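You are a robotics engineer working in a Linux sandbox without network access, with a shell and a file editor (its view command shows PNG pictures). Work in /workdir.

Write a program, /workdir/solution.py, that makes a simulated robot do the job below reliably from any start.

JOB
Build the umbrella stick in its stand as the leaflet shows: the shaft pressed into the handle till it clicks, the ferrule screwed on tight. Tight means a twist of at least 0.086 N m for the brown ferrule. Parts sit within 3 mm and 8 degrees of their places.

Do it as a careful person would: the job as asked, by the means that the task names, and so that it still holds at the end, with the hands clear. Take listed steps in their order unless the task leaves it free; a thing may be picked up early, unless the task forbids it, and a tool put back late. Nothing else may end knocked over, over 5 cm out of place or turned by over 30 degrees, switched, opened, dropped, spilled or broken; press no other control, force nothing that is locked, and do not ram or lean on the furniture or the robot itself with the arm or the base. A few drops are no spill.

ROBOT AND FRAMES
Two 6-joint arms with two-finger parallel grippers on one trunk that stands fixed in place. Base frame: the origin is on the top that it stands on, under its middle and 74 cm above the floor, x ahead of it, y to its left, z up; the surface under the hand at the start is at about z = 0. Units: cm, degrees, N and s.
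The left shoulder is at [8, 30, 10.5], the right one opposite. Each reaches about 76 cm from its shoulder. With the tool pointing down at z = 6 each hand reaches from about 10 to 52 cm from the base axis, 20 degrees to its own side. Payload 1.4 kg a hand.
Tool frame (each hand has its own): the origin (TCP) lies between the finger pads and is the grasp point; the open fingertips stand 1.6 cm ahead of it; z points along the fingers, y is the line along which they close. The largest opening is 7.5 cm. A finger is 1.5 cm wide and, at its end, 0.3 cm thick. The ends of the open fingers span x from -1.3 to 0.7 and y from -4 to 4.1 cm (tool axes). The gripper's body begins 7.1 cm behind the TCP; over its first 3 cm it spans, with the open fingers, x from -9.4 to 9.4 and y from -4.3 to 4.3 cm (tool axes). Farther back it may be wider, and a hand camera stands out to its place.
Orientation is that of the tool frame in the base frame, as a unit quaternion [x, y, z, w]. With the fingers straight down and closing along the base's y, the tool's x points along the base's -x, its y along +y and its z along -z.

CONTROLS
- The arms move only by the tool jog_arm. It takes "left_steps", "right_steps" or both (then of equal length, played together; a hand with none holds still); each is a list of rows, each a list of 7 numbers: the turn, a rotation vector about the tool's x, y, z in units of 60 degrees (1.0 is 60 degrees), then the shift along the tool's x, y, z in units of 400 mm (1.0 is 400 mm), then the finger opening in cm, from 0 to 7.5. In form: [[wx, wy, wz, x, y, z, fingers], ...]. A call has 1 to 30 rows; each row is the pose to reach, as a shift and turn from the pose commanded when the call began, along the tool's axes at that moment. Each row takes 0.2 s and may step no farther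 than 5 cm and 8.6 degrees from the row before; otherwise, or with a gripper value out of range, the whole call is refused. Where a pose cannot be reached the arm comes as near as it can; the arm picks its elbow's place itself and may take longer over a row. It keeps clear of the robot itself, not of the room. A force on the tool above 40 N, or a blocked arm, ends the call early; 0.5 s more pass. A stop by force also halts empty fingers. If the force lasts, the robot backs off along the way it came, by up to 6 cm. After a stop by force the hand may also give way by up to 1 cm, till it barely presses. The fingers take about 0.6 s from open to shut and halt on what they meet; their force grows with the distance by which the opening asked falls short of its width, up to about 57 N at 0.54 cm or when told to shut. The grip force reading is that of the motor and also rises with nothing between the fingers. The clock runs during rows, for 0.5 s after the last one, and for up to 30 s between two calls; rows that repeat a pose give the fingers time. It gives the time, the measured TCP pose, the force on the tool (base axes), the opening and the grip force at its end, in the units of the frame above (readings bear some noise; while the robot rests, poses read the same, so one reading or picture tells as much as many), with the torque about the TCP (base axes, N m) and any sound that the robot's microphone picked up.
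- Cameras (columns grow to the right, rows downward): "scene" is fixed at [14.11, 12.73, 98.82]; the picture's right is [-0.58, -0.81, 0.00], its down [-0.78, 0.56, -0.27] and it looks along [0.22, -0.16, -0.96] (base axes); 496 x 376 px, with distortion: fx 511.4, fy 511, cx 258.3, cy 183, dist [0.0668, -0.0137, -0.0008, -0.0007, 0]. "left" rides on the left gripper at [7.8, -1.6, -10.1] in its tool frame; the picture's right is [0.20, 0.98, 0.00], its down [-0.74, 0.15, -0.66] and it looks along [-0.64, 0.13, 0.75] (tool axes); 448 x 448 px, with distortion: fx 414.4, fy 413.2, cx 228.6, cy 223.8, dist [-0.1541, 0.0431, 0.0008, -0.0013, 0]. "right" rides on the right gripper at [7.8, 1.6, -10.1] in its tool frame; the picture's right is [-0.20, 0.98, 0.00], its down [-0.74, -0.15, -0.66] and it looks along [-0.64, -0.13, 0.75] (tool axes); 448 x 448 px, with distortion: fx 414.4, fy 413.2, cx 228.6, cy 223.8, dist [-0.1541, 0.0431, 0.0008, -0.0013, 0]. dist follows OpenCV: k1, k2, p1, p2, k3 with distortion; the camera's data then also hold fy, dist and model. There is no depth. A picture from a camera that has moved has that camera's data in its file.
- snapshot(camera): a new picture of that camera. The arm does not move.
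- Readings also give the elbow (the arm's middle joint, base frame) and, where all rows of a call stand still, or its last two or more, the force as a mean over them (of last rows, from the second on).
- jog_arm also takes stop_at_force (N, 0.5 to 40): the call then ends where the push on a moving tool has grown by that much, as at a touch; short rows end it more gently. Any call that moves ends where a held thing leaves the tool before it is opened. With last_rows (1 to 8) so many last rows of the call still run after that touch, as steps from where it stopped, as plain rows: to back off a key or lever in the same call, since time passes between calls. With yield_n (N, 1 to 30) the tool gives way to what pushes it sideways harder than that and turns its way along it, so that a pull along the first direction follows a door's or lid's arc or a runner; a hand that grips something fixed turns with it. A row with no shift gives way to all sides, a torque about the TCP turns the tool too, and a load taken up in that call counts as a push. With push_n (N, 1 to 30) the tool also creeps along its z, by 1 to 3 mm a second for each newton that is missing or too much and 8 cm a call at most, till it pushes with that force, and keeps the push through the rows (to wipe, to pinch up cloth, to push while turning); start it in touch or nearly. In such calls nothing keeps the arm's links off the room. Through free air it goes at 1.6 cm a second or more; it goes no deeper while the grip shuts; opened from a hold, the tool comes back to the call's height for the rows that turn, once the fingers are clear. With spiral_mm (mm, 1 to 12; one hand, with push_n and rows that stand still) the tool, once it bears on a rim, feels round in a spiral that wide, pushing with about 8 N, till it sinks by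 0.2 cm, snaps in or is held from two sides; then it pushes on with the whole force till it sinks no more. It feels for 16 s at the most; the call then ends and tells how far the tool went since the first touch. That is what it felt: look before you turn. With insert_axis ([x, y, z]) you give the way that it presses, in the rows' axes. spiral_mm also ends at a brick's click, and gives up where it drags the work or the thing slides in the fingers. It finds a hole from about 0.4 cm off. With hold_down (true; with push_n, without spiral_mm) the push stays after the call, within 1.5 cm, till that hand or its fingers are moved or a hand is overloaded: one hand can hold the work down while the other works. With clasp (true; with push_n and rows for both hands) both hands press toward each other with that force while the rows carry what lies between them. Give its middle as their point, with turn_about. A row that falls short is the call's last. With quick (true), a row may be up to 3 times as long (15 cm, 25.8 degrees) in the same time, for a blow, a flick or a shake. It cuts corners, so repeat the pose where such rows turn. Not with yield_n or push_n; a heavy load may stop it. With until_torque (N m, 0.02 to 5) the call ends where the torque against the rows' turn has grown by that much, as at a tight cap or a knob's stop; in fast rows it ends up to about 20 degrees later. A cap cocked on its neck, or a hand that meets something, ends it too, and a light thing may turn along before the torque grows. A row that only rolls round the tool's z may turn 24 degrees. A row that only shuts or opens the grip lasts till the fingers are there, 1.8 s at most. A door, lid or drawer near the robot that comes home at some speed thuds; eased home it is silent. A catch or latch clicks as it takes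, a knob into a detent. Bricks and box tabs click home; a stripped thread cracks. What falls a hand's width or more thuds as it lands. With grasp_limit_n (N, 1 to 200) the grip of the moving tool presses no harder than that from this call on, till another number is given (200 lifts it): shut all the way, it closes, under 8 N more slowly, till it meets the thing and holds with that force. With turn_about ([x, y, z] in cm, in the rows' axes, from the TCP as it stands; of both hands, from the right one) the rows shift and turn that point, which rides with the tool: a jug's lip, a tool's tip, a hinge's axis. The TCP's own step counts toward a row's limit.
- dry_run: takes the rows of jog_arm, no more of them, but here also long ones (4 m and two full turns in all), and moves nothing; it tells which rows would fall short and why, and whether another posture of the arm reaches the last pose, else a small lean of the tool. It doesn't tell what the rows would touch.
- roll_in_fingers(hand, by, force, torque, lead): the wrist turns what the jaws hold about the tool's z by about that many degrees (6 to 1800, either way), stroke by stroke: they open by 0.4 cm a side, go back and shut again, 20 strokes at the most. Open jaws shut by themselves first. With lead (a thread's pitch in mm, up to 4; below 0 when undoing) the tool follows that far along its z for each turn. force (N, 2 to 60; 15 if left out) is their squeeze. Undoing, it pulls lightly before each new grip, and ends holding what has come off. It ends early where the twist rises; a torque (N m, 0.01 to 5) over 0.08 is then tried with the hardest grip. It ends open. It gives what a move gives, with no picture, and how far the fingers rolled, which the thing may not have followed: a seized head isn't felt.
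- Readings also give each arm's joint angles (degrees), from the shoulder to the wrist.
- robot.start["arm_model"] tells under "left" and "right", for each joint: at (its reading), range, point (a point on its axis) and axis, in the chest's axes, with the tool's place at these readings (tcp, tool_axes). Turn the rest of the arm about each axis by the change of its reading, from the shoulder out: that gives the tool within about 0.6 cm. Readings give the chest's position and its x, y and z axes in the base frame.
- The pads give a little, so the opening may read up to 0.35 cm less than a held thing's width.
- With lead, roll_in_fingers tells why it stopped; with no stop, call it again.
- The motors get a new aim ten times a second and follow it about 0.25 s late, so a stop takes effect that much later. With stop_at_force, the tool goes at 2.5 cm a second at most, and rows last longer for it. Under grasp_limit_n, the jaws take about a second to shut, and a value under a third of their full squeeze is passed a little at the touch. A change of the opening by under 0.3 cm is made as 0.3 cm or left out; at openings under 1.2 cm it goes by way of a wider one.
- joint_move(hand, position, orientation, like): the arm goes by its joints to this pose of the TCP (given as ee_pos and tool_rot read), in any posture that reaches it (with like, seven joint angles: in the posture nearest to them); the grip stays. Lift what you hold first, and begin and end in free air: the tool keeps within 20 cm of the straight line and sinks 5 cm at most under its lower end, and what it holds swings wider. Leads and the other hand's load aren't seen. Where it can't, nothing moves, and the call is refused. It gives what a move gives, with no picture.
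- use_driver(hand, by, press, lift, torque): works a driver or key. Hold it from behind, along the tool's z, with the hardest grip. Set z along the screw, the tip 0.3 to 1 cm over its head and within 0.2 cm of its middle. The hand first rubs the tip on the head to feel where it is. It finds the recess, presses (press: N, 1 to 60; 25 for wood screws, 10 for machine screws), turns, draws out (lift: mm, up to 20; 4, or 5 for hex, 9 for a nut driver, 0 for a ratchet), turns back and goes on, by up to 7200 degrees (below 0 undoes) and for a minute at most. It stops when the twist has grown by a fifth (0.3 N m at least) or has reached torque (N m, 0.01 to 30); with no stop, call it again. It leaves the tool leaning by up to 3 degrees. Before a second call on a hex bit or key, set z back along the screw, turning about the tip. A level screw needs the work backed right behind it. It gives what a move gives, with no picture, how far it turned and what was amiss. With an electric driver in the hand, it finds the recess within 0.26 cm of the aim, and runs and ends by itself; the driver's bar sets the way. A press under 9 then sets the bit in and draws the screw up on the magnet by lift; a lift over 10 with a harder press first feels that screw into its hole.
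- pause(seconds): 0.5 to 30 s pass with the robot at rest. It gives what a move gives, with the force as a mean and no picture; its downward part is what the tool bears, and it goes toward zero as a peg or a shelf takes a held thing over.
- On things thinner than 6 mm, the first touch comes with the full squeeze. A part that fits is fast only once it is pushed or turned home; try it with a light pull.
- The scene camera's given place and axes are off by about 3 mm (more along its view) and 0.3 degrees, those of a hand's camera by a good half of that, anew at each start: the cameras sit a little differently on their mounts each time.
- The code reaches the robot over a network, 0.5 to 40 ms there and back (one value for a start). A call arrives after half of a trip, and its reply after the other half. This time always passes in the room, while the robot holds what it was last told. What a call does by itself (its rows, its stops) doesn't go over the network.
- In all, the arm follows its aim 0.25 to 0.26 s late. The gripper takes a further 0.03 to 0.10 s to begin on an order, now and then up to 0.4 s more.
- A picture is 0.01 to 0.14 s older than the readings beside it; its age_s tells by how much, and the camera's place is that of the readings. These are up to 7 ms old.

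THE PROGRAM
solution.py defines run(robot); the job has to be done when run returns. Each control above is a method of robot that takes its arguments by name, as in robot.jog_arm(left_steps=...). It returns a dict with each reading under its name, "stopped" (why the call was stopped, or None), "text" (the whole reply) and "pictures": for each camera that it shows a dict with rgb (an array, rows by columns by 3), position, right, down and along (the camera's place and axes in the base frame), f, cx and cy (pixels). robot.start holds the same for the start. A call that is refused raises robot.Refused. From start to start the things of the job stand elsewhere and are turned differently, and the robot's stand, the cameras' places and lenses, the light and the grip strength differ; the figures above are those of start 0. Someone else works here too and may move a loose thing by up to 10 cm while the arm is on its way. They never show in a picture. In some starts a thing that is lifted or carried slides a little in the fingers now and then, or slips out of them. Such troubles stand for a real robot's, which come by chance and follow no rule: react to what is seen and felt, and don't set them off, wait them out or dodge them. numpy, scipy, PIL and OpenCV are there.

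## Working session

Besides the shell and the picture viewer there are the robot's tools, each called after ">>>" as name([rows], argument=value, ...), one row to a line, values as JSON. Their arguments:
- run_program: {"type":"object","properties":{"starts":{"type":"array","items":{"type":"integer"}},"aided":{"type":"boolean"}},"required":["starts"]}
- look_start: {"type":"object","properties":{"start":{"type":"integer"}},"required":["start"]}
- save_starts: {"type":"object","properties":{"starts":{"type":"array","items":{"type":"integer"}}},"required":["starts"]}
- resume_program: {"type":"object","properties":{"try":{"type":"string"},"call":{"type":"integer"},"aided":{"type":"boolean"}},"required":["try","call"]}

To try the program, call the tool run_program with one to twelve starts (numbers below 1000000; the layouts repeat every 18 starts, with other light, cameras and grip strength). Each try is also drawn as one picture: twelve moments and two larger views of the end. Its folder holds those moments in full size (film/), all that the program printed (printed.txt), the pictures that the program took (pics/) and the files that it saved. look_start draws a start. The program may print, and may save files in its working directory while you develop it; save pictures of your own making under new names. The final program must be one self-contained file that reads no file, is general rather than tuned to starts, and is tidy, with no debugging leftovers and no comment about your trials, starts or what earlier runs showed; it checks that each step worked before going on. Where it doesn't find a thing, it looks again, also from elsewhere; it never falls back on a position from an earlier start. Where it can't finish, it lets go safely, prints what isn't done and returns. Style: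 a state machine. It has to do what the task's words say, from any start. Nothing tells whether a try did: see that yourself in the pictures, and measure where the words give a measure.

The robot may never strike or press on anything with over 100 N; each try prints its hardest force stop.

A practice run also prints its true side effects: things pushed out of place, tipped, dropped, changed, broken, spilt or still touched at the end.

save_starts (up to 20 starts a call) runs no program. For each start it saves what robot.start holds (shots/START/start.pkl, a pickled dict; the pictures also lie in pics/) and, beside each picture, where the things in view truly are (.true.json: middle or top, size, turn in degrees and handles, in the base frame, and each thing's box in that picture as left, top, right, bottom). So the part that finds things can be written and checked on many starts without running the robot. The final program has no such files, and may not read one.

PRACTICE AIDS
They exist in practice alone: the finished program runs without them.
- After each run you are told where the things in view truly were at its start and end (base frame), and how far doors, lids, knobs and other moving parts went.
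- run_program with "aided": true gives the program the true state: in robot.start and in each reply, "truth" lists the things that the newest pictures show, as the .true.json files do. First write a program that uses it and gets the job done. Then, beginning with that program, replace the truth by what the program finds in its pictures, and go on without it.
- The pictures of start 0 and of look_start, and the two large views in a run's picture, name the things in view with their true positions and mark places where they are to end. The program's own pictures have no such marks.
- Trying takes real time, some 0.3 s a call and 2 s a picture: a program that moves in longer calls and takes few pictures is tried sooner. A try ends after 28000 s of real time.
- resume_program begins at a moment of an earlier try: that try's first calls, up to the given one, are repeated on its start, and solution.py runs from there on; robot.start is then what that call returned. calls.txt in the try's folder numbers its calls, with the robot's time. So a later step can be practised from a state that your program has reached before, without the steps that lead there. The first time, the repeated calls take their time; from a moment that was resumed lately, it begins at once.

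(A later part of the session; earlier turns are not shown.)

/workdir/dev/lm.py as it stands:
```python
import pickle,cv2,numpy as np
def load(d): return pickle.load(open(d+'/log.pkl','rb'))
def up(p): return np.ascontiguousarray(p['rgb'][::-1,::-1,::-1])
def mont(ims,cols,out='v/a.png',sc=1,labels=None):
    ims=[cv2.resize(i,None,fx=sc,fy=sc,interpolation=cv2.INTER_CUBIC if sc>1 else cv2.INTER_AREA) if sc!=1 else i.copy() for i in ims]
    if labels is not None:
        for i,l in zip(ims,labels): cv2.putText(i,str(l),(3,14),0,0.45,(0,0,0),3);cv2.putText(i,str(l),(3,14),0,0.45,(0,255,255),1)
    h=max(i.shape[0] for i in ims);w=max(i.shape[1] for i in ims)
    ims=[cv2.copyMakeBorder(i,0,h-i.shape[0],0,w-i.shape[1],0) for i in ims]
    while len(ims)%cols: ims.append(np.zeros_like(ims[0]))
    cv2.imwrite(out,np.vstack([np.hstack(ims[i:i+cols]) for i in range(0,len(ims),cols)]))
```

```bash
cd /workdir; cat src/g_bench.py
```

```text
# ------------------------------------------------------------------------ what lies on the table

PEGS = np.array([(x, y, 0.9) for x in (-6.5, 0, 6.5) for y in (-3, 3)])
BOARDS = ("board 1", "board 2")
DISCS = ("washer", "rosette", "cap")
SEARCH_ORDER = ("handle", "rosette", "washer", "cup", "ferrule", "cap", "runner", "notch", "sleeve", "spring")
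LIKENESS = collections.defaultdict(lambda: 0.35, handle=0.25, ferrule=0.22)      # score from which a part counts as found

# Where the tool waits out of the scene camera's sight: x, y toward its own side, z, azimuth inward, lean.
PARKING = [(22, 44, 26, -42, 30), (34, -8, 27, 40, 45), (10, 66, 27, -86, 48)]
# Where it goes for the pictures that calibrate it: x, y toward its own side, z, azimuth inward, lean, bank, roll.
TOUR = [(30, 20, 27, 35, 40, 0, 0), (40, 16, 26, 10, 45, 22, -10), (42, 4, 27, 5, 48, -15, 15),
        (33, -3, 26, 10, 38, 10, 0), (36, 7, 15, 20, 20, -18, -12), (40, 12, 13, 40, 35, 15, 12),
        (27, 3, 15, 5, 15, 0, 0), (26, 10, 22, 0, 30, -20, 0), (38, 0, 17, 35, 45, 0, -15)]
# Likewise for pictures of the table from high up.
SCOUTING = [(x, y, 27, azimuth, lean, 0, 112) for x, y, azimuth, lean in (
    (26, 20, 20, 35), (26, 12, 60, 25), (26, 4, 60, 25), (20, -4, 60, 35), (26, -12, 60, 35))]
PATCHES = [(x, y) for y, way in ((0, 1), (16, -1), (30, 1), (-16, -1), (-30, 1)) for x in (14, 30, 44)[::way]]
MAST = np.linspace((0, 0, 7), (-19, 0, 55), 20), np.full(20, 2.6)       # balls that cover the trunk's mast


def footprint(thing):
    """The upright obstacles that cover a thing."""
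    place, points = thing.place, carry(thing.place, thing.shape.points)
    top = points[:, 2].max()
    if thing.name == "stand":
        return [prism(place, (4.2, 5.0), top=0.9), prism(place, (2.34, 2.34), top=top)]
    if thing.name == "board":
        return [prism(place, (10, 6.25), top=top)] + [prism(pose(p), radius=0.4, top=2.2) for p in carry(place, PEGS)]
    centre, size, yaw = cv2.minAreaRect(points[:, :2].astype(np.float32))
    radius = min(size) / 2 * (1.0 if place[2, 2] > 0.7 and thing.name != "handle" else 0.4)
    return [prism(pose([*centre, 0], spin(2, yaw)), np.array(size) / 2 - radius, radius, top)]


class Bench:
    """The things on the table, and the looking that keeps this knowledge fresh."""

    def __init__(self, rig):
        self.rig = rig
        self.things, self.views, self.scenes, self.tried = {}, [], [], []
        self.clutter = np.zeros((0, 3))

    def note(self, key, thing):
        self.things[key] = thing
        self.rig.obstacles[key] = footprint(thing)

    def forget(self, key):
        self.things.pop(key, None), self.rig.obstacles.pop(key, None)

    @property
    def boards(self):
        return [thing for thing in self.things.values() if thing.name == "board"]

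    def support(self, name, point):
        """The height at which a thing rests at a point of the table."""
        for fixture in self.things.values():
            local = carry(inverse(fixture.place), point)[:2]
            if fixture.name == "stand" and np.all(abs(local) < (4.2, 5.0)):
                return 0.8
            if fixture.name == "board" and np.all(abs(local) < (10, 6.25)):
                return 1.9 if name in DISCS and norm(PEGS[:, :2] - local, axis=1).min() < 1.3 else 0.9
        return 0.0

    def lies_flat(self, thing):
        """Whether a disc lies on something that leaves no room under its rim."""
        if thing.name not in DISCS or tilt_of(thing) > 20 or self.is_mounted(thing):
            return False
        return self.support(thing.name, thing.place[:3, 3]) < 1.5

    def is_mounted(self, thing):
        return bool(norm((thing.place - self.things["stand"].place)[:2, 3]) < 1.5 and tilt_of(thing) < 20)

    def screens(self, name, point):
        """The known things that may hide part of something at a point."""
        return [thing for key, thing in self.things.items()
                if key != name and thing.name != "board" and norm((thing.place[:3, 3] - point)[:2]) < 9]

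    def open_table(self, points, margin=0.0):
        """Which points lie in front of the leaflets and beside the robot."""
        free = prism_distance(points * [1, 1, 0], self.rig.obstacles["robot"]).min(1) > margin
        if self.rig.wall is not None:
            local = carry(inverse(self.rig.wall), points * [1, 1, 0])
            free &= (local[:, 2] > margin) | (local[:, 0] < 2)
        return free

    def unclaimed(self, name, points):
        """Which points lie beside the other known things, plates apart."""
        claimed = [footprint(thing)[-1] for key, thing in self.things.items() if key != name and thing.name != "board"]
        return prism_distance(points * [1, 1, 0], claimed).min(1) > 0.2

    # -- looking

    def parked(self, arm, place=PARKING[0]):
        x, y, z, azimuth, lean = place
        return arm.chain.motors(pose([x, -arm.chain.side * y, z], leaning(arm.chain.side * azimuth, lean)))

    def is_parked(self, arm):
        return abs(arm.q - self.parked(arm)).max() < 4

    def park(self, arm, place=PARKING[0]):
        self.rig.travel(arm, self.parked(arm, place))

    def covering(self, arm, motors):
        """Balls that cover an arm with room to spare."""
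        centres, radii = arm.balls(motors)
        radii[-5:] += (1.0, 2.5, 1.5, 0.5, 0.0)
        return np.vstack([centres[0], arm.chain.base + np.outer([-8, -3, 3], UP)]), np.r_[radii + 0.5, 4.5, 5, 6]

    def scene(self):
        view = self.rig.snapshot()
        view.balls = [self.covering(arm, arm.q) for arm in self.rig.arms] + [MAST]
        return view

    def overview(self, *earlier):
        """Scene pictures that together show as much of the table as can be; what was seen before no longer counts."""
        for arm in self.rig.arms:
            self.park(arm)
        self.views, self.scenes, self.tried = [], [self.scene(), *earlier], []
        grid = np.mgrid[12:52:2, -26:35:2, 0:1].reshape(3, -1).T
        for (k, arm), place in itertools.product(enumerate(self.rig.arms), PARKING[1:]):
            first = self.scenes[0]
            unseen = grid[shadowed(first, grid, first.balls[k]) & ~np.any([in_sight(view, grid) for view in self.scenes], 0)]
            if np.sum(~shadowed(first, unseen, self.covering(arm, self.parked(arm, place)))) > 15:
                self.park(arm, place)
                self.scenes.append(self.scene())
        for arm in self.rig.arms:
            self.park(arm)

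    def tour(self, arm, stops):
        """Hand pictures from some tool poses, each raised as far as the room demands."""
        rig, side, views = self.rig, arm.chain.side, []
        self.park(rig.other(arm))
        for x, y, z, azimuth, lean, bank, roll in stops:
            rotation = spin(2, side * azimuth) @ spin(0, side * bank) @ spin(1, 180 - lean) @ spin(2, side * roll)
            for lift in (0, 4, 8, 12):
                goal = arm.chain.motors(pose([x, -side * y, z + lift], rotation @ spin(1, -1.5 * lift)))
                if goal is not None and rig.clearance(arm, goal, TRAVEL_FLOOR) > 2 and rig.go(arm, goal):
                    views.append(rig.snapshot(arm))
                    break
        return views

    def vantage(self, arm, point, bearing, lean, distance, partner=None, screens=(), margin=2.0):
        """Motor angles that give a camera a free sight of a point, near a wished bearing, lean and distance."""
        options = np.mgrid[-90:91:15, 0:61:12, 0:10:3, -18:10:9].reshape(4, -1).T
        costs = np.sum(((options - (0, lean, 0, -9)) / (25, 20, 4, 14)) ** 2, 1)
        quads = [carry(thing.place, thing.shape.quads) for thing in screens]
        for (swerve, tilt, extra, dip), cost in zip(options[np.argsort(costs)], np.sort(costs)[:700]):
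            camera = pose(rotation=leaning(bearing + swerve, tilt)) @ arm.mount
            eye = point - (distance + extra) * camera[:3, :3] @ spin(0, -dip)[:, 2]
            goal = arm.chain.motors(pose(eye - camera[:3, 3], leaning(bearing + swerve, tilt)), 3.0)
            if (goal is not None and self.rig.clearance(arm, goal, 4.0, partner=partner) > margin
                    and not (quads and blocked(eye, point[None], np.concatenate(quads))[0])):
                return cost, goal
        return np.inf, None

    def sightings(self, point, count=3):
        """The stored hand pictures that show a point best, from different sides."""
        ring = point + circle(1.5, 0, 6)
        views = [view for view in self.views if norm(view.eye - point) < 38 and view.eye[2] > 0.4 * norm(view.eye - point)
                 and in_sight(view, ring).all()]
        chosen = []
        for view in sorted(views, key=lambda view: norm(view.eye - point)):
            if all(angle_between(view.eye - point, other.eye - point) > 18 for other in chosen):
                chosen.append(view)
        return chosen[:count]

    def look(self, point, distance=22.0, lean=5):
        """Takes one more hand picture of a point, from a new side."""
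        taken = [heading(point - view.eye) for view in self.sightings(point, 9)]
        taken += [bearing for spot, bearing in self.tried if norm(spot - point) < 3]
        options = []
        for arm in self.rig.arms:
            radial = heading(point - arm.chain.base)
            for bearing in radial + np.array([0, -50, 50]):
                if all(abs(wrap(bearing - other)) > 30 for other in taken):
                    cost, goal = self.vantage(arm, point, bearing, lean, distance, self.parked(self.rig.other(arm)))
                    options.append((cost + 2 * self.is_parked(arm) + abs(bearing - radial) / 50, goal, arm, bearing))
        _, goal, arm, bearing = min(options, key=lambda option: option[0], default=[None] * 4)
        if goal is not None:
            self.tried.append((point, bearing))
            self.park(self.rig.other(arm))
            if self.rig.go(arm, goal):
                self.views.append(self.rig.snapshot(arm))
        return goal is not None

    # -- finding

    def find_fixture(self, key, views):
        """Finds the stand or a peg board in some pictures, away from the other fixtures. Returns a score with it."""
        others = [self.things[other].place[:2, 3] for other in ("stand", *BOARDS) if other != key and other in self.things]

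        def allowed(points):
            apart = [norm(points[:, :2] - point, axis=1) > 9 for point in others]
            return np.all([points[:, 0] < 50, abs(points[:, 1]) < 32, self.open_table(points, 3.0), *apart], 0)

        score, thing = find_plate(views, key.split()[0], allowed)
        self.rig.log("fixture", key, round(score, 2), thing.place[:3, 3], round(heading(thing.place[:3, 0])), len(views))  #DBG
        fit(views, {thing: [1, 1, 1e-3, 1e-3, 1e-3, 5]})
        return score, thing

    def scout(self):
        """Hand pictures of the table from high up, taken with the arms roughly calibrated."""
        tours = [self.tour(arm, stops) for arm in self.rig.arms for stops in (TOUR, SCOUTING)]
        views = [view for tour in tours for view in tour]
        adjust_arms(self.rig.arms, views, match_views(views))
        return tours[1] + tours[3]

    def find_fixtures(self, thorough):
        """Finds the stand and the boards from above; where that leaves a doubt, the hands look from high up as well."""
        self.rig.tints["scene"], scouting = table_tint(self.scenes), []
        for view in self.scenes:
            view.tint = self.rig.tints["scene"]
        for key in ("stand", *BOARDS):
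            options = [self.find_fixture(key, self.scenes)]
            if thorough or options[0][0] < SURE:
                scouting = scouting or self.scout()
                options.append(self.find_fixture(key, scouting))
            score, thing = max(options, key=lambda option: option[0])
            if score < 0.42:
                raise Trouble(f"the {thing.name} is not to be seen")
            self.note(key, thing)

    def follow_boards(self):
        """Notes where a board that was moved lies now, and moves along what it carries."""
        for key in BOARDS:
            before, (score, now) = self.things[key].place, self.find_fixture(key, self.scenes)
            shift, angle = now.place[:3, 3] - before[:3, 3], wrap(heading(now.place[:3, 0]) - heading(before[:3, 0]), 180)
            if score > 0.75 and (norm(shift) > 0.7 or abs(angle) > 4):
                change = moved(before, shift, spin(2, angle)) @ inverse(before)
                for name, thing in list(self.things.items()):
                    if np.all(abs(carry(inverse(before), thing.place[:3, 3])[:2]) < (10, 6.25)):
                        self.note(name, thing.at(change @ thing.place))

    def calibrate(self):
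        """Learns where the hands and cameras truly are. The shaft may stand anywhere on a board meanwhile."""
        rig, fixtures = self.rig, list(self.things.values())
        rig.obstacles["shaft"] = [prism(board.place, (6.5, 3), 1.0, 18.6) for board in self.boards]
        for arm in rig.arms:
            self.views += self.tour(arm, TOUR)
            for fixture in fixtures:
                point = middle_of(fixture)
                if rig.go(arm, self.vantage(arm, point, heading(point - arm.chain.base), 5, 25)[1]):
                    self.views.append(rig.snapshot(arm))
        spots = adjust_arms(rig.arms, self.views, match_views(self.views))
        for arm in rig.arms:
            own = [view for view in self.views if view.arm is arm]
            rig.tints[arm.hand] = table_tint(own) * [1, 1, 0]
            for view in own:
                view.tint = rig.tints[arm.hand]
        change = level_arms(rig.arms, self.views, fixtures)
        rig.log("calibrated", len(self.views), len(spots), [arm.chain.offset for arm in rig.arms], turn_of(change[:3, :3]), [f.place[:2, 3] for f in fixtures])  #DBG
        scores = [locate(self.views, f.at(f.place), (0.2, 0.2, 0.2), charting=edge_chart)[0] for f in fixtures]
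        if min(scores) < 0.4 or norm(turn_of(change[:3, :3])) > 4:
            raise Trouble("the hands' cameras do not agree with the picture from above")
        rig.wall = find_leaflet(carry(change, spots), rig.random)
        for key, fixture in list(self.things.items()):
            self.note(key, fixture)
        view, given = self.scenes[0], self.scenes[0].pose
        fit([view], {view: [0.5, 0.5, 0.5, 0.4, 0.4, 1.5], **{Thing(f.name, f.place): 1e-3 for f in fixtures}},
            spreads=(6, 4, 3, 2, 1.4, 1))
        rig.scene_error = view.pose @ inverse(given) @ rig.scene_error
        for other in self.scenes:
            other.pose = view.pose

    def find_holder(self):
        """Finds the peg in which the shaft stands; returns whether there is one."""
        options = []
        for point in np.vstack([carry(board.place, PEGS) for board in self.boards]):
            holder, shaft = Thing("holder", pose(point)), Thing("shaft", pose(point))
            views = [view for view in self.views + self.scenes if norm(view.eye - point) < 48 or not view.arm]
            options.append((locate(views, holder, (0.3, 0.3, 0.1))[0] * locate(views, shaft, (0.3, 0.3, 0), [holder])[0], point))
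        self.rig.log("holder", np.sqrt(sorted(o[0] for o in options)[::-1][:4]))  #DBG
        for _, point in sorted(options, key=lambda option: -option[0])[:4]:
            holder, shaft = Thing("holder", pose(point)), Thing("shaft", pose(point))
            while len(self.sightings(point + 3 * UP)) < 2 and self.look(point + 3 * UP, 24):
                pass
            views = self.sightings(point + 3 * UP)
            score = locate(views, holder, (0.4, 0.4, 0.2))[0] * locate(views, shaft, (0.4, 0.4, 0), [holder])[0]
            self.rig.log("holder", point, len(views), np.sqrt(score).round(2), holder.place[:3, 3] - point, shaft.place[:3, 3] - point)  #DBG
            if score > 0.2 ** 2:
                self.note("holder", Thing("holder", pose(point)))
                self.note("shaft", shaft)
                return True
        return False

    def hints(self, name, pictures):
        """Places where pictures hint at a part, the likeliest first."""
        found = []
        for view in pictures:
            def allowed(points):
                return self.open_table(points) & self.unclaimed(name, points) & in_sight(view, points)

            found += hunt(view, name, allowed, self.support, 3 if view.arm else 7)
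        distinct = []
        for score, thing in sorted(found, key=lambda option: -option[0]):
            if score > 0.12 and all(norm(middle_of(thing) - point) > 2 for _, point in distinct):
                distinct.append((score, middle_of(thing)))
        return distinct

    def verify(self, name, point, eager):
        """How well a part at a point explains the hand pictures; if eager, takes those that are missing."""
        for _ in range(3):
            if len(self.sightings(point)) >= 2 or not eager or not self.look(point):
                break
        views = self.sightings(point)
        if not views:
            return 0.0, None
        score, thing = examine(views, name, point, self.support, self.screens(name, point))
        self.rig.log("  verify", name, point, len(views), round(score, 2), middle_of(thing), thing.place[:3, 2])  #DBG
        if not self.unclaimed(name, middle_of(thing)[None])[0]:
            score *= 0.6
        if name == "handle" and score > LIKENESS[name] and tilt_of(thing) > 20:
            self.find_hole(thing)
        return score, thing

    def find_hole(self, handle):
        """Looks at an end of the handle, and turns its frame over if the hole is at the other end than was thought."""
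        over = handle.place @ pose(2 * handle.shape.middle, spin(0, 180))
        ends = [place @ pose(2 * handle.shape.middle) for place in (handle.place, over)]
        for _ in range(5):
            options = [(angle_between(view.eye - end[:3, 3], end[:3, 2]), k, view) for k, end in enumerate(ends)
                       for view in self.views if norm(view.eye - end[:3, 3]) < 40 and in_sight(view, carry(end, circle(1, 0, 8))).all()]
            angle, k, view = min(options, key=lambda option: option[0], default=(90, 0, None))
            if angle < 68:
                seen = handle.at(handle.place)
                locate([view], seen, (0.6, 0.6, 0.6))
                face = moved(ends[k], seen.place[:3, 3] - handle.place[:3, 3])
                light = [sample(shades(view), view.project(carry(face, circle(radius, 0))))[:, 2] for radius in (0.1, 0.3, 0.5, 0.9)]
                self.rig.log("hole", k, angle, np.median(light[3]) - np.min(light[:3]))  #DBG
                if (np.median(light[3]) - np.min(light[:3]) > 0.3) == (k == 1):
                    handle.place = over
                return
            self.look(middle_of(handle), 24, 30)

    def find(self, name, pictures, known=0.0):
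        """Looks for a part wherever some pictures hint at it, and notes it if it beats a known score. Returns the score."""
        hints, best, where = self.hints(name, pictures)[:7], known, None
        self.rig.log("hints", name, [(round(float(s), 2), p[:2].round(0)) for s, p in hints])  #DBG
        for likelihood, point in hints:
            if likelihood < 0.9 * best * hints[0][0]:
                break
            score, thing = self.verify(name, point, best < SURE + 0.1)
            if score > best:
                best, where = score, thing
        if where is not None and len(self.sightings(middle_of(where))) < 2:
            best, where = self.verify(name, middle_of(where), True)
        if best <= max(known, LIKENESS[name]):
            return known
        self.note(name, where)
        return best

    def search(self, name, tour=()):
        """Looks for a part from above, in earlier hand pictures, then patch by patch, till it is plainly found."""
        score, plain = self.find(name, self.scenes), LIKENESS[name] + 0.1
        if score < plain and tour:
            score = self.find(name, tour, score)
        for x, y in PATCHES:
            if score < plain and self.look(np.array([x, y, 1.0]), 30):
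                score = self.find(name, self.views[-1:], score)
        return score > 0

    def find_clutter(self):
        """Notes whatever else the scene pictures show on the table as low obstacles."""
        (x0, y0), (x1, y1) = WORK_AREA
        grid = np.mgrid[x0:x1:1.5, y0:y1:1.5, 1:2].reshape(3, -1).T
        known = [p for thing in self.things.values() for p in footprint(thing)]
        grid = grid[self.open_table(grid, 1.0) & (prism_distance(grid * [1, 1, 0], known).min(1) > 1.5)]
        taken = np.zeros(len(grid), bool)
        for view in self.scenes:
            pixels, mask = view.project(grid), np.ones((view.height, view.width), np.uint8)
            for thing in self.things.values():
                cv2.fillConvexPoly(mask, cv2.convexHull(view.project(carry(thing.place, thing.shape.points)).astype(np.int32)), 0)
            wood = sample(cv2.blur(layers(view, "table")[..., 3], (3, 3)), pixels)
            taken |= (wood < 0.35) & (sample(cv2.erode(mask, np.ones((7, 7))), pixels) > 0) & in_sight(view, grid)
        self.clutter = grid[taken & (prism_distance(grid * [1, 1, 0], self.rig.obstacles["robot"]).min(1) > 3)]

    def mind_clutter(self, point):
        near = self.clutter[norm(self.clutter - point, axis=1) < 16]
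        self.rig.obstacles["clutter"] = [prism(pose(cell), radius=1.3, top=2.8) for cell in near]
```

```bash
cd /workdir; cat dev/move_test.py; cat dev/env.py; cat dev/lg.sh; cat dev/ed.py; bash dev/lg.sh 027_start317 "== NEXT" 60 | cut -c1-220 | head -90
```

```text
import sys;sys.path.insert(0,'/workdir/dev')
from env import *
from env import _U
from multiprocessing import Pool
def ck(run,pat='PICK_handle'):
    job=_U(open(sorted(glob.glob(f'/workdir/runs/{run}/ck_*{pat}*'))[0],'rb')).load()[0];rig=job.rig
    rig.obstacles['robot']=[prism(pose(arm.nominal.base), (0, 7.1), 4.8, 7.8) for arm in rig.arms]+[prism(pose([x, 0, 0]), radius=radius, top=top) for x, radius, top in TRUNK]
    for a in rig.arms: a.refused=[]
    for t in job.bench.things.values(): t.shape=SHAPES[t.name]
    if isinstance(rig.wall,tuple): rig.wall=rig.wall[0]@pose([-rig.wall[1],0,0])
    rig.log=lambda *a:None;return job
def one(run):
    job=ck(run);b,P,rig=job.bench,job.planner,job.rig;R=np.random.default_rng(int(run.split('start')[1])+int(os.environ.get('SEED',0)));out=[];n=collections.Counter()
    for name in PARTS:
        t0=b.things.get(name)
        if t0 is None: continue
        if name!='shaft':
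          b.forget(name)
          for k in range(3):
            for _ in range(50):
                p=middle_of(t0)*[1,1,0]+spin(2,R.uniform(0,360))[:,0]*R.uniform(5,10)
                lie=is_tall(name) and R.random()<(.7 if name=='runner' else .25)
                rot=spin(2,R.uniform(0,360))@spin(1,(83 if name=='runner' else 90)*lie);sh=SHAPES[name]
                t=Thing(name,pose(p-UP*((sh.points-sh.middle)@rot[2]).min()-rot@sh.middle,rot))
                pts=carry(t.place,sh.points)*[1,1,0];obs=[q for key,g in rig.obstacles.items() if key!='clutter' for q in g]+[prism(pose(c),radius=.8,top=3) for c in b.clutter]
                if prism_distance(pts,obs).min()>.5 and b.open_table(pts,1).all() and p[1]<38 and p[0]>-3: break
            else: continue
            g=P.grasp(t.at(t.place));g2=g or P.grasp(t.at(t.place),False);n['D' if g else 'i' if g2 else 'N']+=1
            if not g2: out.append('%s%s(%.0f,%.0f)%.1f'%(name,'~'*int(lie),*p[:2],prism_distance(pts,obs).min()))
        b.forget(name);job.name=name;job.tick_off();rig.obstacles["stick"] = [p for thing in job.mounted() for p in footprint(thing)]
    return run,int(run.split('start')[1])%18,dict(n),out
if __name__=='__main__':
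    runs={}
    for d in sorted(glob.glob('/workdir/runs/01[78]*')+glob.glob('/workdir/runs/022*')):
        if glob.glob(d+'/ck_*PICK_handle*'): runs[int(d.split('start')[1])%18]=os.path.basename(d)
    for r in Pool(2).imap(one,[runs[k] for k in sorted(runs)]): print(*r,flush=True)
import pickle,json,sys,os,glob,time
import numpy as np,cv2
sys.path.insert(0,'/workdir/dev')
from lm import mont
def source(names=None):
    fs=sorted(glob.glob('/workdir/src/*.py'))
    return [f for f in fs if 'y_debug' not in f and 'z_' not in f]
G=globals()
for f in source(): exec(compile(open(f).read(),f,'exec'),G)
Rig.log=lambda self,*a:print(*a)
Rig.note=lambda *a:None
Rig.keep=lambda *a:None
np.set_printoptions(precision=2,suppress=True,linewidth=170)
class FakeArm:
    def __init__(s,h): s.hand=h
ARMS={h:FakeArm(h) for h in('left','right')}
NAMES=dict(handle='square blue handle',cup='yellow tip cup',spring='buffer spring',runner='slim runner',sleeve='white stop sleeve',notch='top notch',washer='green felt washer',rosette='red rosette',cap='silver top cap',shaft='short shaft',ferrule='brown ferrule')
def true_thing(T,n):
    t=T[NAMES[n]];return Thing(n,pose([*t['centre'][:2],t['foot_top_z'][0]],spin(2,t['yaw'])))
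def overlay(v,things,size=420,centre=None,half=None,screens=(),gam=.7,dots=True):
    C=[contour(v,t,[o for o in (*things,*screens) if o is not t],3.5) for t in things]
    px=v.project(carry(things[0].seen_at(v),things[0].shape.points))
    c=(px.min(0)+px.max(0))/2 if centre is None else v.project(centre);h=half or max(np.ptp(px,axis=0).max()*.62,14);k=size/(2*h)*(-1 if v.hand else 1)
    M=np.array([[k,0,size/2-k*c[0]],[0,k,size/2-k*c[1]]]);im=cv2.warpAffine(np.ascontiguousarray(v.rgb[...,::-1]),M,(size,size),flags=cv2.INTER_CUBIC);im=(255*(im/255.)**gam).astype(np.uint8)
    if dots:
      for P,p,n,rim in C:
        for a,r in zip(p*k+M[:,2],rim): cv2.circle(im,tuple((a*16).astype(int)),16,(0,255,0) if r else (255,0,255),-1,cv2.LINE_AA,4)
    return im
def load_run(d):
    d=glob.glob(f'/workdir/runs/{d}*')[0] if not d.startswith('/') else d
    start,V,extra=pickle.load(open(d+'/views.pkl','rb'));out=[]
    for i,r in enumerate(V):
        v=View(dict(r['pic'],rgb=cv2.imdecode(r['jpg'],1)));v.given=v.pose.copy();v.pose=r['pose'].copy();v.tag=r['tag'];v.hand=r['hand'];v.arms=r['arms'];v.index=i;v.call=r['call'];v.rec=r
        v.tools={h:a['tool'].copy() for h,a in r['arms'].items()};v.openings={h:a['opening'] for h,a in r['arms'].items()};v.arm=ARMS.get(v.hand)
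        if v.hand: v.opening=r['arms'][v.hand]['opening'];v.motors=r['arms'][v.hand]['q'];v.slack=r['arms'][v.hand]['slack']
        out.append(v)
    return start,out,extra
def show(v): return np.ascontiguousarray(v.rgb[::-1,::-1,::-1] if v.hand else v.rgb[...,::-1])
def section(v,c,half=2.2,z0=-.5,z1=6,ppc=70,grid=True):
    """picture resampled on the vertical plane through c facing the camera"""
    c=np.array(c,float);d=unit(np.r_[(c-v.eye)[:2],0]);r=np.cross(d,UP)
    U,Z=np.meshgrid(np.arange(-half,half,1/ppc),np.arange(z1,z0,-1/ppc))
    P=np.r_[c[:2],0]+U[...,None]*r+Z[...,None]*UP;px=v.project(P).astype(np.float32)
    im=cv2.remap(v.rgb[...,::-1].copy(),px[...,0],px[...,1],cv2.INTER_LANCZOS4)
    im=(255*(im/255.)**.65).astype(np.uint8)
    if grid:
        for z in np.arange(np.ceil(z0*2)/2,z1,.5):
            y=int((z1-z)*ppc)
            for u in np.arange(np.ceil(-half*2)/2,half,.5): cv2.circle(im,(int((u+half)*ppc),y),1,(255,255,0),-1)
            if z%1==0: cv2.putText(im,'%d'%z,(0,y+4),0,.4,(255,255,0),1)
    return im
def recal(start,V,**kw):
    arms=[Arm(h,start) for h in('left','right')];A={a.hand:a for a in arms};C=[v for v in V if v.tag=='cal']
    for v in V:
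        if v.hand:
            v.arm=A[v.hand]
            if v.arm.mount is None: v.arm.mount=v.arms[v.hand]['mount']
    return arms,C
def repose(arms,V):
    for v in V:
        v.tools={a.hand:a.chain.frames(a.chain.links(v.arms[a.hand]['q'])+v.arms[a.hand]['slack'])[0] for a in arms}
        if v.hand: v.pose=v.tools[v.hand]@v.arm.mount
def procr(A,B):
    a,b=A.mean(0),B.mean(0);R=Rotation.align_vectors(B-b,A-a)[0].as_matrix();return pose(b-R@a,R)
def load_shot(n):
    s=pickle.load(open(f'/workdir/shots/{n}/start.pkl','rb'));T={t['name']:t for t in json.load(open(f'/workdir/shots/{n}/pics/000_scene.true.json'))['things']}
    v=View(s['pictures']['scene']);v.hand=None;arms=[Arm(h,s) for h in('left','right')];v.tools={a.hand:a.tool for a in arms};v.openings={a.hand:7.5 for a in arms}
    return s,v,T
SHOTS=sorted(int(d) for d in os.listdir('/workdir/shots'))
def prepared(d):
    s,V,T=load_run(d);T=T.get('T',T);arms,C=recal(s,V);fn=f'/tmp/{d}.pairs'
    if not os.path.exists(fn): pickle.dump(match_views(C),open(fn,'wb'))
    spots=adjust_arms(arms,C,pickle.load(open(fn,'rb')))
    for h in (None,'left','right'):
        t=table_tint([v for v in V if v.hand==h][:9])
        for v in V:
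            if v.hand==h: v.tint=t*[1,1,h is None]
    ok=lambda p:(p[:,0]<50)&(abs(p[:,1])<32)
    fx=[hunt(V[0],'stand',ok,True,0,3)[0][1]]+[t for _,t in hunt(V[0],'board',ok,True,0,3)[:2]]
    for t in fx: fit(V[:1],{t:[1,1,1e-3,1e-3,1e-3,5]})
    ch=level_arms(arms,C,fx);repose(arms,V)
    return s,V,T,arms,fx,ch,carry(ch,spots)
def trued(d):
    """run with views aligned to truth by the parts"""
    s,V,T=load_run(d);T=T.get('T',T);arms,C=recal(s,V);fn=f'/tmp/{d}.pairs'
    if not os.path.exists(fn): pickle.dump(match_views(C),open(fn,'wb'))
    adjust_arms(arms,C,pickle.load(open(fn,'rb')));repose(arms,V)
    for h in (None,'left','right'):
        t=table_tint([v for v in V if v.hand==h][:9])
        for v in V:
            if v.hand==h: v.tint=t*[1,1,h is None]
    P=[];Q=[]
    for n in('handle','cup','washer','rosette','cap','sleeve','ferrule'):
        t=true_thing(T,n);p0=t.place[:3,3].copy();U=[v for v in V if v.hand and norm(v.eye-p0)<38]
        sc,U=locate(U,t,(1.3,1.3,1.3))
        if len(U)>2 and sc>.4: fit(U,{t:[1,1,1,.01,.01,5]});P.append(t.place[:3,3]);Q.append(p0)
    M=procr(np.array(P),np.array(Q))
    for a in arms: a.chain.base,a.chain.footing=carry(M,a.chain.base),M[:3,:3]
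    repose(arms,V);return s,V,T,arms,M
def top(v,c,z,half,ppc,yaw=0,stepg=1):
    X,Y=np.meshgrid(np.arange(half,-half,-1/ppc),np.arange(half,-half,-1/ppc),indexing='ij');P=np.stack([X,Y,0*X+z],-1)@spin(2,yaw).T+[c[0],c[1],0];px=v.project(P).astype(np.float32)
    im=cv2.remap(v.rgb[...,::-1].copy(),px[...,0],px[...,1],cv2.INTER_CUBIC)
    for x in np.arange(-int(half),half,stepg):
        for y in np.arange(-int(half),half,stepg): cv2.circle(im,(int((half-y)*ppc),int((half-x)*ppc)),2 if x==y==0 else 1,(0,0,255),-1)
    return im
def load_survey(d):
    s,V,X=load_run(d)
    for i,(p,t,tint) in X.get('poses',{}).items(): V[i].pose,V[i].tools,V[i].tint=p,t,tint
    class R: start=s
    rig=Rig(R);b=Bench(rig);rig.wall=X.get('wall')
    for k,(n,p) in X.get('things',{}).items(): b.note(k,Thing(n,p))
    b.views=[v for v in V if v.hand];b.scenes=[v for v in V if not v.hand]
    for v in b.scenes:
        for a in rig.arms: a.q=v.arms[a.hand]['q']
        v.balls=[b.covering(a,a.q) for a in rig.arms]
    return b,V,X

def resurvey(d):
    """offline: calibration and finding on the stored pictures"""
    s,V,X=load_run(d)
    class R: start=s
    rig=Rig(R);b=Bench(rig);A={a.hand:a for a in rig.arms};b.scenes=[v for v in V if not v.hand and v.tag=='']
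    for v in b.scenes:
        v.pose=v.given
        for a in rig.arms: a.q=v.arms[a.hand]['q']
        v.balls=[b.covering(a,a.q) for a in rig.arms]
    H=[v for v in V if v.hand and v.tag in('cal','look')]
    for v in H: v.arm=A[v.hand]
    b.find_fixtures();b.views=[v for v in H if v.tag=='cal'];b.park=lambda *a:None;b.vantage=lambda *a,**k:(0,None);b.look=lambda *a,**k:False
    G['calibration_tour']=lambda *a:[];b.calibrate();later=[v for v in H if v.tag!='cal'];repose(rig.arms,later)
    for v in later: v.tint=rig.tints[v.hand]
    b.views+=later;return b,V,X
def report(b,T):
    N=[n for n in NAMES if n in b.things and NAMES[n] in T];P=np.array([T[NAMES[n]]['centre'] for n in N]);Q=np.array([middle_of(b.things[n]) for n in N]);g=norm(P-Q,axis=1)<3.5
    M=procr(Q[g],P[g]);print('RESULT frame',turn_of(M[:3,:3]),*['%s %s %d/%d'%(n[:4],(10*(carry(M,q)-p)).round().astype(int),angle_between(b.things[n].place[:3,2],UP),T[NAMES[n]]['tilt']) for n,p,q in zip(N,P,Q)],'MISSING',[n for n in NAMES if n not in b.things])
class _U(pickle.Unpickler):
    def find_class(s,m,n): return G[n] if n in G and m.split('.')[0] not in('numpy','collections','builtins','copyreg') else super().find_class(m,n)
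def load_job(d,pat='PICK_handle'):
    """job at a checkpoint, with the survey's pictures posed as the run had them"""
    s,V,X=load_run(d);f=sorted(glob.glob(glob.glob(f'/workdir/runs/{d}*')[0]+f'/ck_*{pat}*'))[0];job=_U(open(f,'rb')).load()[0];rig,b=job.rig,job.bench;A={a.hand:a for a in rig.arms}
    W=[v for v in V if v.call<=rig.calls]
    for v in W:
        v.arm=A.get(v.hand);v.tint=rig.tints[v.hand or 'scene']
    repose(rig.arms,W);b.views=[v for v in W if v.hand];b.scenes=[v for v in W if not v.hand];q=[a.q for a in rig.arms]
    for v in b.scenes:
        v.pose=rig.scene_error@v.given
        for a in rig.arms: a.q=v.arms[a.hand]['q']
        v.balls=[b.covering(a,a.q) for a in rig.arms]
    for a,x in zip(rig.arms,q): a.q=x
    for t in b.things.values(): t.shape=SHAPES[t.name]
    return job,s,V,X
#!/bin/bash
# lg.sh RUN [from-pattern] [n] : compact log
d=$(ls -d /workdir/runs/$1* | head -1)
cut -c1-250 $d/log.txt | grep -v -e hints -e verify | sed -n "/${2:-WAKE}/,\$p" | head -${3:-80} | sed -e 's/  */ /g' -e 's/\[ /[/g' -e 's/ \]/]/g'
def sub(f,a,b,n=1):
    f='/workdir/src/'+f if '/' not in f else f;s=open(f).read();assert a in s,(f,a);open(f,'w').write(s.replace(a,b,n))
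def cut(f,a,b,new=''):
    f='/workdir/src/'+f;s=open(f).read();i=s.index(a);j=s.index(b,i+1) if b else len(s);open(f,'w').write(s[:i]+new+s[j:]);return s[i:j]
[72 156s] == NEXT None
[72 156s] == PICK handle
[72 156s] grasp right True 4.0 lean 38 world 38 az 55 open 4.0 [16.26 24.68 -0.35]
[78 178s] glance 0 0.0 [-0.46 0.79 0.53] [-0. -0. -0.9] <15.1 31.8 2.8 t0 y146>
[78 178s] TROUBLE it is no longer where it was 
[78 178s] == RECOVER handle
[81 184s] == FIND handle
[84 191s] fixture board 1 0.93 [27.92 -18.22 0.] 168 1
[84 191s] fixture board 2 0.87 [31.58 17.61 0.] 3 1
[89 205s] == PICK handle
[89 205s] grasp left False 7.5 lean 0 world 0 az 58 open 4.7 [16.33 32.31 -0.13]
[92 216s] REPLY None ["left hand out of reach, approached as far as the arm can: row 10 (row 10: the arm would meet the robot's body; short by 0.8 cm and 1.0 degrees)"]
[93 217s] TRAVEL a move ended early: out of reach [[-26.7 -27.95 128.17 83.51 89.66 32.15]]
[94 218s] REPLY None ["left hand out of reach, approached as far as the arm can: row 2 (row 2: the arm would meet the robot's body; short by 0.4 cm and 1.0 degrees)"]
[95 218s] TRAVEL a move ended early: out of reach [[-26.7 -27.95 128.17 83.51 89.66 32.15]]
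[96 219s] REPLY None ["left hand out of reach, approached as far as the arm can: row 2 (row 2: the arm would meet the robot's body; short by 0.4 cm and 1.0 degrees)"]
[97 220s] TRAVEL a move ended early: out of reach [[-26.7 -27.95 128.17 83.51 89.66 32.15]]
[97 220s] TROUBLE there is no free way for the arm 
[97 220s] == RECOVER handle
[98 221s] == FIND handle
[100 224s] fixture board 1 0.92 [28.16 -18.27 0.] 168 1
[100 224s] fixture board 2 0.87 [31.58 17.61 0.] 3 1
[107 247s] == PICK handle
[107 247s] TROUBLE no hand can get at it 
[107 247s] == RECOVER handle
[108 249s] == FIND handle
[110 254s] fixture board 1 0.92 [28.16 -18.27 0.] 168 1
[110 254s] fixture board 2 0.87 [31.5 17.75 0.] 0 1
[117 278s] == PICK handle
[117 278s] TROUBLE no hand can get at it 
[117 278s] == RECOVER handle
[118 280s] == FIND handle
[121 287s] fixture board 1 0.92 [28.16 -18.27 0.] 168 1
[121 287s] fixture board 2 0.87 [31.5 17.5 0.] 0 1
[128 311s] == PICK handle
[128 311s] TROUBLE no hand can get at it 
[128 311s] == RECOVER handle
[129 313s] == FIND handle
[131 318s] fixture board 1 0.92 [28.16 -18.27 0.] 168 1
[131 318s] fixture board 2 0.87 [31.57 17.86 0.] 3 1
[138 342s] == PICK handle
[138 342s] TROUBLE no hand can get at it 
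[138 342s] == RECOVER handle
[139 344s] == FIND handle
[142 350s] fixture board 1 0.92 [27.92 -18.22 0.] 168 1
[142 350s] fixture board 2 0.87 [31.5 17.75 0.] 0 1
[149 374s] == PICK handle
[149 374s] TROUBLE no hand can get at it 
[149 374s] == RECOVER handle
[150 376s] == FIND handle
[153 383s] fixture board 1 0.92 [28.16 -18.27 0.] 168 1
[153 383s] fixture board 2 0.87 [31.5 17.75 0.] 0 1
[160 406s] == PICK handle
[160 406s] TROUBLE no hand can get at it 
[160 406s] == FINISH handle
```

```bash
cd /workdir; cat src/a_base.py; cat src/y_debug.py; cat dev/build.py
```

```text
"""Builds the umbrella stick in its stand.

Lengths are in cm and angles in degrees. A pose is a 4 x 4 matrix; a part's own frame lies in the
middle of its foot, with z up its axis.
"""
import collections
import copy
import enum
import functools
import itertools
import re
import time, pickle  #DBG

import cv2
import numpy as np
from scipy.spatial.transform import Rotation

rad, deg = np.radians, np.degrees
norm = np.linalg.norm
UP = np.array([0.0, 0.0, 1.0])


class Trouble(Exception):
    """A step did not work; the state machine decides what to try next."""


# ---------------------------------------------------------------------------------- geometry

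def unit(v):
    v = np.asarray(v, float)
    return v / np.maximum(norm(v, axis=-1, keepdims=True), 1e-12)


def spin(axis, angle):
    """Rotation matrices about the x (0), y (1) or z (2) axis."""
    angle = rad(np.asarray(angle, float))
    i, j = (axis + 1) % 3, (axis + 2) % 3
    m = np.zeros(angle.shape + (3, 3))
    m[..., axis, axis] = 1
    m[..., i, i] = m[..., j, j] = np.cos(angle)
    m[..., j, i] = np.sin(angle)
    m[..., i, j] = -m[..., j, i]
    return m


def turn(vector):
    return cv2.Rodrigues(rad(np.asarray(vector, float)))[0]


def turn_of(matrix):
    return deg(Rotation.from_matrix(matrix).as_rotvec())


def angle_between(a, b):
    return deg(np.arctan2(norm(np.cross(a, b)), np.dot(a, b)))


def swing(a, b):
    """The shortest rotation that takes direction a to direction b."""
    axis = np.cross(a, b)
    if norm(axis) < 1e-9:
        axis = np.cross(a, [0.6, 0.8, 0.0])
    return turn(unit(axis) * angle_between(a, b))


def heading(v):
    return deg(np.arctan2(v[1], v[0]))


def wrap(angle, period=360.0):
    return (angle + period / 2) % period - period / 2


def pose(position=(0, 0, 0), rotation=np.eye(3)):
    m = np.eye(4)
    m[:3, :3], m[:3, 3] = rotation, position
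    return m


def inverse(m):
    return pose(-m[:3, :3].T @ m[:3, 3], m[:3, :3].T)


def carry(m, points):
    return np.asarray(points, float) @ m[:3, :3].T + m[:3, 3]


def moved(m, shift=(0, 0, 0), rotation=np.eye(3), about=None):
    """The pose after a turn about a point (its own origin by default) and a shift, in base axes."""
    about = m[:3, 3] if about is None else about
    return pose(about + rotation @ (m[:3, 3] - about) + shift, rotation @ m[:3, :3])


def blend(a, b, share):
    return moved(a, (b[:3, 3] - a[:3, 3]) * share, turn(turn_of(b[:3, :3] @ a[:3, :3].T) * share))


def leaning(azimuth, lean):
    """Tool axes with the fingers leaning from straight down toward an azimuth, closing level."""
    return spin(2, azimuth) @ spin(1, 180 - lean)


# -------------------------------------------------------------------------------- kinematics

SHOULDER, UPPER_ARM, FOREARM, WRIST, HAND = 2.0, 26.4, (-6.0, 0.0, 24.5), 7.4, (4.4, 0.0, 16.62)
FLEX = np.array([0.0, 0.045, 0.09, 0.3, 1.1, 0.0])      # degrees per N m of the arm's own weight
PLAY = np.array([0.16, 0.05, 0.04, 0.055, 0.08, 0.1])   # between motor and link, either way


class Chain:
    """One arm's joints; the motors' angles differ from the links' by offsets and by flex."""

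    def __init__(self, hand, start):
        model = start["arm_model"][hand]
        self.side = 1 if hand == "right" else -1
        self.base = np.round(np.add(start["chest position"], [*model["point"][0][:2], 0]), 1)
        self.low, self.high = np.delete(np.array(model["range"]), 2, 0).T
        self.offset, self.footing = np.zeros(6), np.eye(3)

    def frames(self, q):
        """Tool poses, joint pivots and joint axes for link angles (..., 6)."""
        q, s = np.asarray(q, float), self.side
        r1 = self.footing @ spin(2, s * q[..., 0])
        r2 = r1 @ spin(1, q[..., 1])
        r3 = r2 @ spin(1, q[..., 2])
        r4 = r3 @ spin(1, q[..., 3])
        r6 = r4 @ spin(0, s * (q[..., 4] - 90)) @ spin(2, s * q[..., 5])
        p2 = self.base + r1[..., 0] * SHOULDER
        p3 = p2 + r2[..., 2] * UPPER_ARM
        p4 = p3 + r3 @ FOREARM
        p5 = p4 + r4[..., 2] * WRIST
        tool = np.zeros(q.shape[:-1] + (4, 4))
        tool[..., :3, :3], tool[..., :3, 3], tool[..., 3, 3] = r6, p5 + r6 @ HAND, 1
        pivots = np.stack([self.base + 0 * p2, p2, p3, p4, p5, p5], -2)
        axes = np.stack([s * r1[..., 2], r1[..., 1], r1[..., 1], r1[..., 1], s * r4[..., 0], s * r6[..., 2]], -2)
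        return tool, pivots, axes

    def twists(self, q, point):
        """Shift of a point of the hand, and the hand's turn, per degree of each joint (6 x 6)."""
        _, pivots, axes = self.frames(q)
        return np.vstack([rad(np.cross(axes, point - pivots)).T, axes.T])

    def solve(self, tool):
        """Link angles for a tool pose, or None if it is too far away."""
        w = (tool[:3, 3] - tool[:3, :3] @ HAND - self.base) @ self.footing
        m = spin(2, -heading(w)) @ self.footing.T @ tool[:3, :3]
        pitch = wrap(deg(np.arctan2(m[0, 2], m[2, 2])) - 130) + 130
        x = np.hypot(w[0], w[1]) - SHOULDER - WRIST * np.sin(rad(pitch))
        z = w[2] - WRIST * np.cos(rad(pitch))
        length = norm(FOREARM)
        cosine = (x * x + z * z - UPPER_ARM ** 2 - length ** 2) / (2 * UPPER_ARM * length)
        if abs(cosine) > 1:
            return None
        bend = np.arccos(cosine)
        q2 = deg(np.arctan2(x, z) - np.arctan2(length * np.sin(bend), UPPER_ARM + length * cosine))
        q3 = deg(bend - np.arctan2(FOREARM[0], FOREARM[2]))
        q5 = 90 - self.side * deg(np.arcsin(np.clip(m[1, 2], -1, 1)))
        return np.array([self.side * heading(w), q2, q3, pitch - q2 - q3, q5, self.side * heading(m[1, 1::-1])])

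    def sag(self, q):
        tool, p, axes = self.frames(q)
        weights = np.array([0.0, 1.3, 1.0, 0.45, 0.4, 0.6]) * 0.0981
        centres = np.array([p[0], (p[1] + p[2]) / 2, (p[2] + p[3]) / 2, 0.4 * p[3] + 0.6 * p[4], p[4],
                            p[4] + 7 * tool[:3, 2]])
        levers = np.array([weights[j:] @ (centres[j:] - p[j]) for j in range(6)])
        return FLEX * np.sum(axes * np.cross(levers, -UP), 1)

    def links(self, motors):
        return motors + self.offset + self.sag(motors)

    def tool(self, motors):
        return self.frames(self.links(motors))[0]

    def motors(self, tool, margin=2.0):
        """Motor angles for a true tool pose, or None if it is out of reach."""
        q = self.solve(tool)
        if q is None:
            return None
        q = q - self.offset - self.sag(q - self.offset)
        return q if self.room(q) >= margin else None

    def room(self, q):
        """How far the joints are from their limits and the elbow from being straight."""
        return min((q - self.low).min(), (self.high - q).min(), q[2] - 12)


# ----------------------------------------------------------------------------------- cameras

class View:
    """A picture with its lens and the pose of its camera."""

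    def __init__(self, picture):
        self.rgb = np.ascontiguousarray(picture["rgb"], np.uint8)
        self.height, self.width = self.rgb.shape[:2]
        self.focal = np.array([picture["f"], picture.get("fy", picture["f"])])
        self.centre = np.array([picture["cx"], picture["cy"]]) - 0.5
        self.lens = np.array(picture.get("dist", np.zeros(5)), float)
        axes = np.array([picture["right"], picture["down"], picture["along"]]).T
        self.pose = pose(picture["position"], Rotation.from_matrix(axes).as_matrix())
        self.arm, self.tools, self.openings, self.balls = None, {}, {}, []
        self.tint = np.zeros(3)

    def correct(self, change):
        """Shifts and turns the camera, and with it the hand that it rides on."""
        before, self.pose = self.pose, moved(self.pose, change[:3], turn(change[3:]))
        if self.arm:
            self.tools[self.arm.hand] = self.pose @ inverse(before) @ self.tools[self.arm.hand]

    @property
    def eye(self):
        return self.pose[:3, 3]

    def project(self, points):
        p = (np.asarray(points, float) - self.eye) @ self.pose[:3, :3]
        depth = np.maximum(p[..., 2], 0.01)
        x, y = np.clip(p[..., 0] / depth, -1.2, 1.2), np.clip(p[..., 1] / depth, -1.2, 1.2)
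        k1, k2, p1, p2, k3 = self.lens
        r = x * x + y * y
        gain = 1 + r * (k1 + r * (k2 + r * k3))
        bent = [x * gain + 2 * p1 * x * y + p2 * (r + 2 * x * x), y * gain + p1 * (r + 2 * y * y) + 2 * p2 * x * y]
        return np.stack(bent, -1) * self.focal + self.centre

    def rays(self, pixels):
        """Unit directions of pixels in the camera's own axes."""
        matrix = np.array([[self.focal[0], 0, self.centre[0]], [0, self.focal[1], self.centre[1]], [0, 0, 1]])
        flat = cv2.undistortPoints(np.asarray(pixels, float).reshape(-1, 1, 2), matrix, self.lens)[:, 0]
        return unit(np.c_[flat, np.ones(len(flat))])

    def on_level(self, pixels, z):
        rays = self.rays(pixels) @ self.pose[:3, :3].T
        return self.eye + rays * ((z - self.eye[2]) / np.minimum(rays[:, 2], -1e-3))[:, None]

    def inside(self, pixels, border=3):
        return np.all((pixels >= border) & (pixels <= np.array([self.width, self.height]) - 1 - border), -1)


def sample(image, pixels):
    """Bilinear values of an image at pixels (..., 2)."""
    flat = np.asarray(pixels, np.float32).reshape(-1, 2)
    grid = np.resize(flat, (len(flat) // 1024 + 1, 1024, 2)) if len(flat) else np.zeros((1, 1024, 2), np.float32)
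    values = cv2.remap(image, grid, None, cv2.INTER_LINEAR, borderMode=cv2.BORDER_REPLICATE)
    return values.reshape((-1,) + image.shape[2:])[:len(flat)].reshape(np.shape(pixels)[:-1] + image.shape[2:])


# DBG-BEGIN
np.set_printoptions(precision=2, suppress=True, linewidth=170)
LOG = open("log.txt", "w")
VIEWS, NUDGES, FITS, STATES, AIMS = [], [], [], [], {}
STD = ("t:", "left_", "right_", "chest", "left joints", "right joints")
def _log(self, *a):
    print(f"[{getattr(self, 'calls', 0)} {getattr(self, 'clock', 0):.0f}s]", *a, file=LOG, flush=True)
def _note(self, reply):
    self.calls = getattr(self, "calls", 0) + 1
    self.clock = reply.get("t", 0)
    self.truth = reply.get("truth", getattr(self, "truth", None))
    STATES.append((self.calls, {a.hand: (a.q.copy(), np.array(reply[a.hand + "_force"]), np.array(reply[a.hand + "_torque"]), a.opening, reply[a.hand + "_grip_force"]) for a in self.arms}))
    extra = [l for l in reply["text"].splitlines() if not l.startswith(STD)]
    if extra and extra != ["taken"] or reply["stopped"]:
        self.log("REPLY", reply["stopped"], extra)
def _keep(self, view, picture):
    self.calls = getattr(self, "calls", 0) + 1
    view.index = len(VIEWS)
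    VIEWS.append(dict(pic={k: v for k, v in picture.items() if k != "rgb"}, jpg=_spool(view.rgb), tint=view.tint, truth=getattr(self, "truth", None), hand=view.arm.hand if view.arm else None,
        pose=view.pose.copy(), tag=getattr(self, "tag", ""), call=self.calls,
        arms={a.hand: dict(q=a.q.copy(), slack=a.slack.copy(), opening=a.opening, offset=a.chain.offset.copy(), mount=a.mount, tool=a.tool,
                           load=a.load.name if a.load else None, in_hand=a.load.place.copy() if a.load else None) for a in self.arms}))
SPOOL = open("spool.bin", "w+b")
def _spool(rgb):
    data = cv2.imencode(".png", rgb)[1].tobytes(); SPOOL.write(data); return len(data)
def _dump(robot, extra=None):
    SPOOL.seek(0)
    for v in VIEWS: v["jpg"] = np.frombuffer(SPOOL.read(v["jpg"]), np.uint8)
    SPOOL.truncate(0)
    pickle.dump((robot.start, VIEWS, dict(extra or {}, nudges=NUDGES, fits=FITS, states=STATES, aims=AIMS)), open("views.pkl", "wb"))
def _record(label, views, things):
    FITS.append((label, [(v.index, v.pose.copy(), {h: t.copy() for h, t in v.tools.items()}) for v in views],
                 [(t.name, t.place.copy(), t.holder.hand if t.holder else None) for t in things], [None if t.shape is SHAPES[t.name] else t.shape.lofts for t in things]))
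    return len(FITS) - 1
Rig.log, Rig.note, Rig.keep = _log, _note, _keep
import sys, types, base64, zlib
def _module():
    m = types.ModuleType(__name__); m.__dict__.update(globals()); sys.modules[__name__] = m
def _checkpoint(job, state):
    _module()
    rig, bench = job.rig, job.bench
    saved = rig.robot, bench.views, bench.scenes
    rig.robot, bench.views, bench.scenes = None, [], []
    Shape.__reduce__ = lambda s: (Shape, tuple(s.lofts))
    open(f"ck_{rig.calls:04d}_{state.name}_{job.name}.pkl", "wb").write(pickle.dumps((job, state.name)))
    rig.robot, bench.views, bench.scenes = saved
def _resume(robot, blob):
    _module()
    job, state = pickle.loads(zlib.decompress(base64.b64decode(blob)))
    job.rig.robot = robot
    if isinstance(job.rig.wall, tuple): job.rig.wall = job.rig.wall[0] @ pose([-job.rig.wall[1], 0, 0])
    for k in ("at_stand", "fastened"): job.__dict__.setdefault(k, False)
    if AT:
        job.rig.calls = AT[0] - 1
        job.rig.take(robot.start if "left_ee_pos" in robot.start else robot.pause(seconds=0.5))
        for a in job.rig.arms: a.aim = np.array(AT[1].get(a.hand, a.aim))
        for n, p, h in AT[2]:
            if h: job.arm.load.place = np.array(p)
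            else: job.target = job.built().at(np.array(p))
    return job, State[state]
def _truth(rig, name):
    full = dict(handle='square blue handle',cup='yellow tip cup',spring='buffer spring',runner='slim runner',sleeve='white stop sleeve',notch='top notch',washer='green felt washer',rosette='red rosette',cap='silver top cap',shaft='short shaft',ferrule='brown ferrule').get(name)
    return "".join("<%.1f %.1f %.1f t%d y%d>" % (*t["centre"], t["tilt"], t["yaw"]) for t in getattr(rig, "truth", None) or [] if t["name"] == full)
RESUME = AT = None
STOP_AFTER = None
# DBG-END
"""build.py [final] [resume RUN PATTERN] [stop STATE NAME] [extra FILE]"""
import sys,glob,re,base64,zlib
a=sys.argv[1:];fs=sorted(glob.glob('/workdir/src/[a-x]_*.py'));s=''.join(open(f).read() for f in fs)
if 'final' in a:
    s=re.sub(r'[ ]*# DBG-BEGIN.*?# DBG-END\n','',s,flags=re.S);s=''.join(l for l in s.splitlines(True) if '#DBG' not in l)
else:
    s+=open('/workdir/src/y_debug.py').read()
    if 'resume' in a:
        i=a.index('resume');d=glob.glob(f'/workdir/runs/{a[i+1]}*')[0];f=sorted(glob.glob(f'{d}/ck_*{a[i+2]}*.pkl'))[0]
        s+='RESUME = %r\n'%base64.b64encode(zlib.compress(open(f,'rb').read())).decode();print(d.split('/')[-1],f.split('/')[-1])
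    if 'at' in a:
        import pickle;call=int(a[a.index('at')+1]);X=pickle.load(open(d+'/views.pkl','rb'))[2];A={}
        for k in sorted(X['aims']):
            if k<=call: A[X['aims'][k][0]]=X['aims'][k][1].tolist()
        F=[f for f in X['fits'] if pickle.load(open(d+'/views.pkl','rb'))[1][f[1][-1][0]]['call']<=call][-1]
        s+='AT = %r\n'%((call,A,[(n,p.tolist(),h) for n,p,h in F[2]]),)
    if 'stop' in a: i=a.index('stop');s+='STOP_AFTER = (%r, %r)\n'%(a[i+1],a[i+2])
    if 'extra' in a: s+=open(a[a.index('extra')+1]).read()
compile(s,'solution.py','exec');open('/workdir/solution.py','w').write(s)
```

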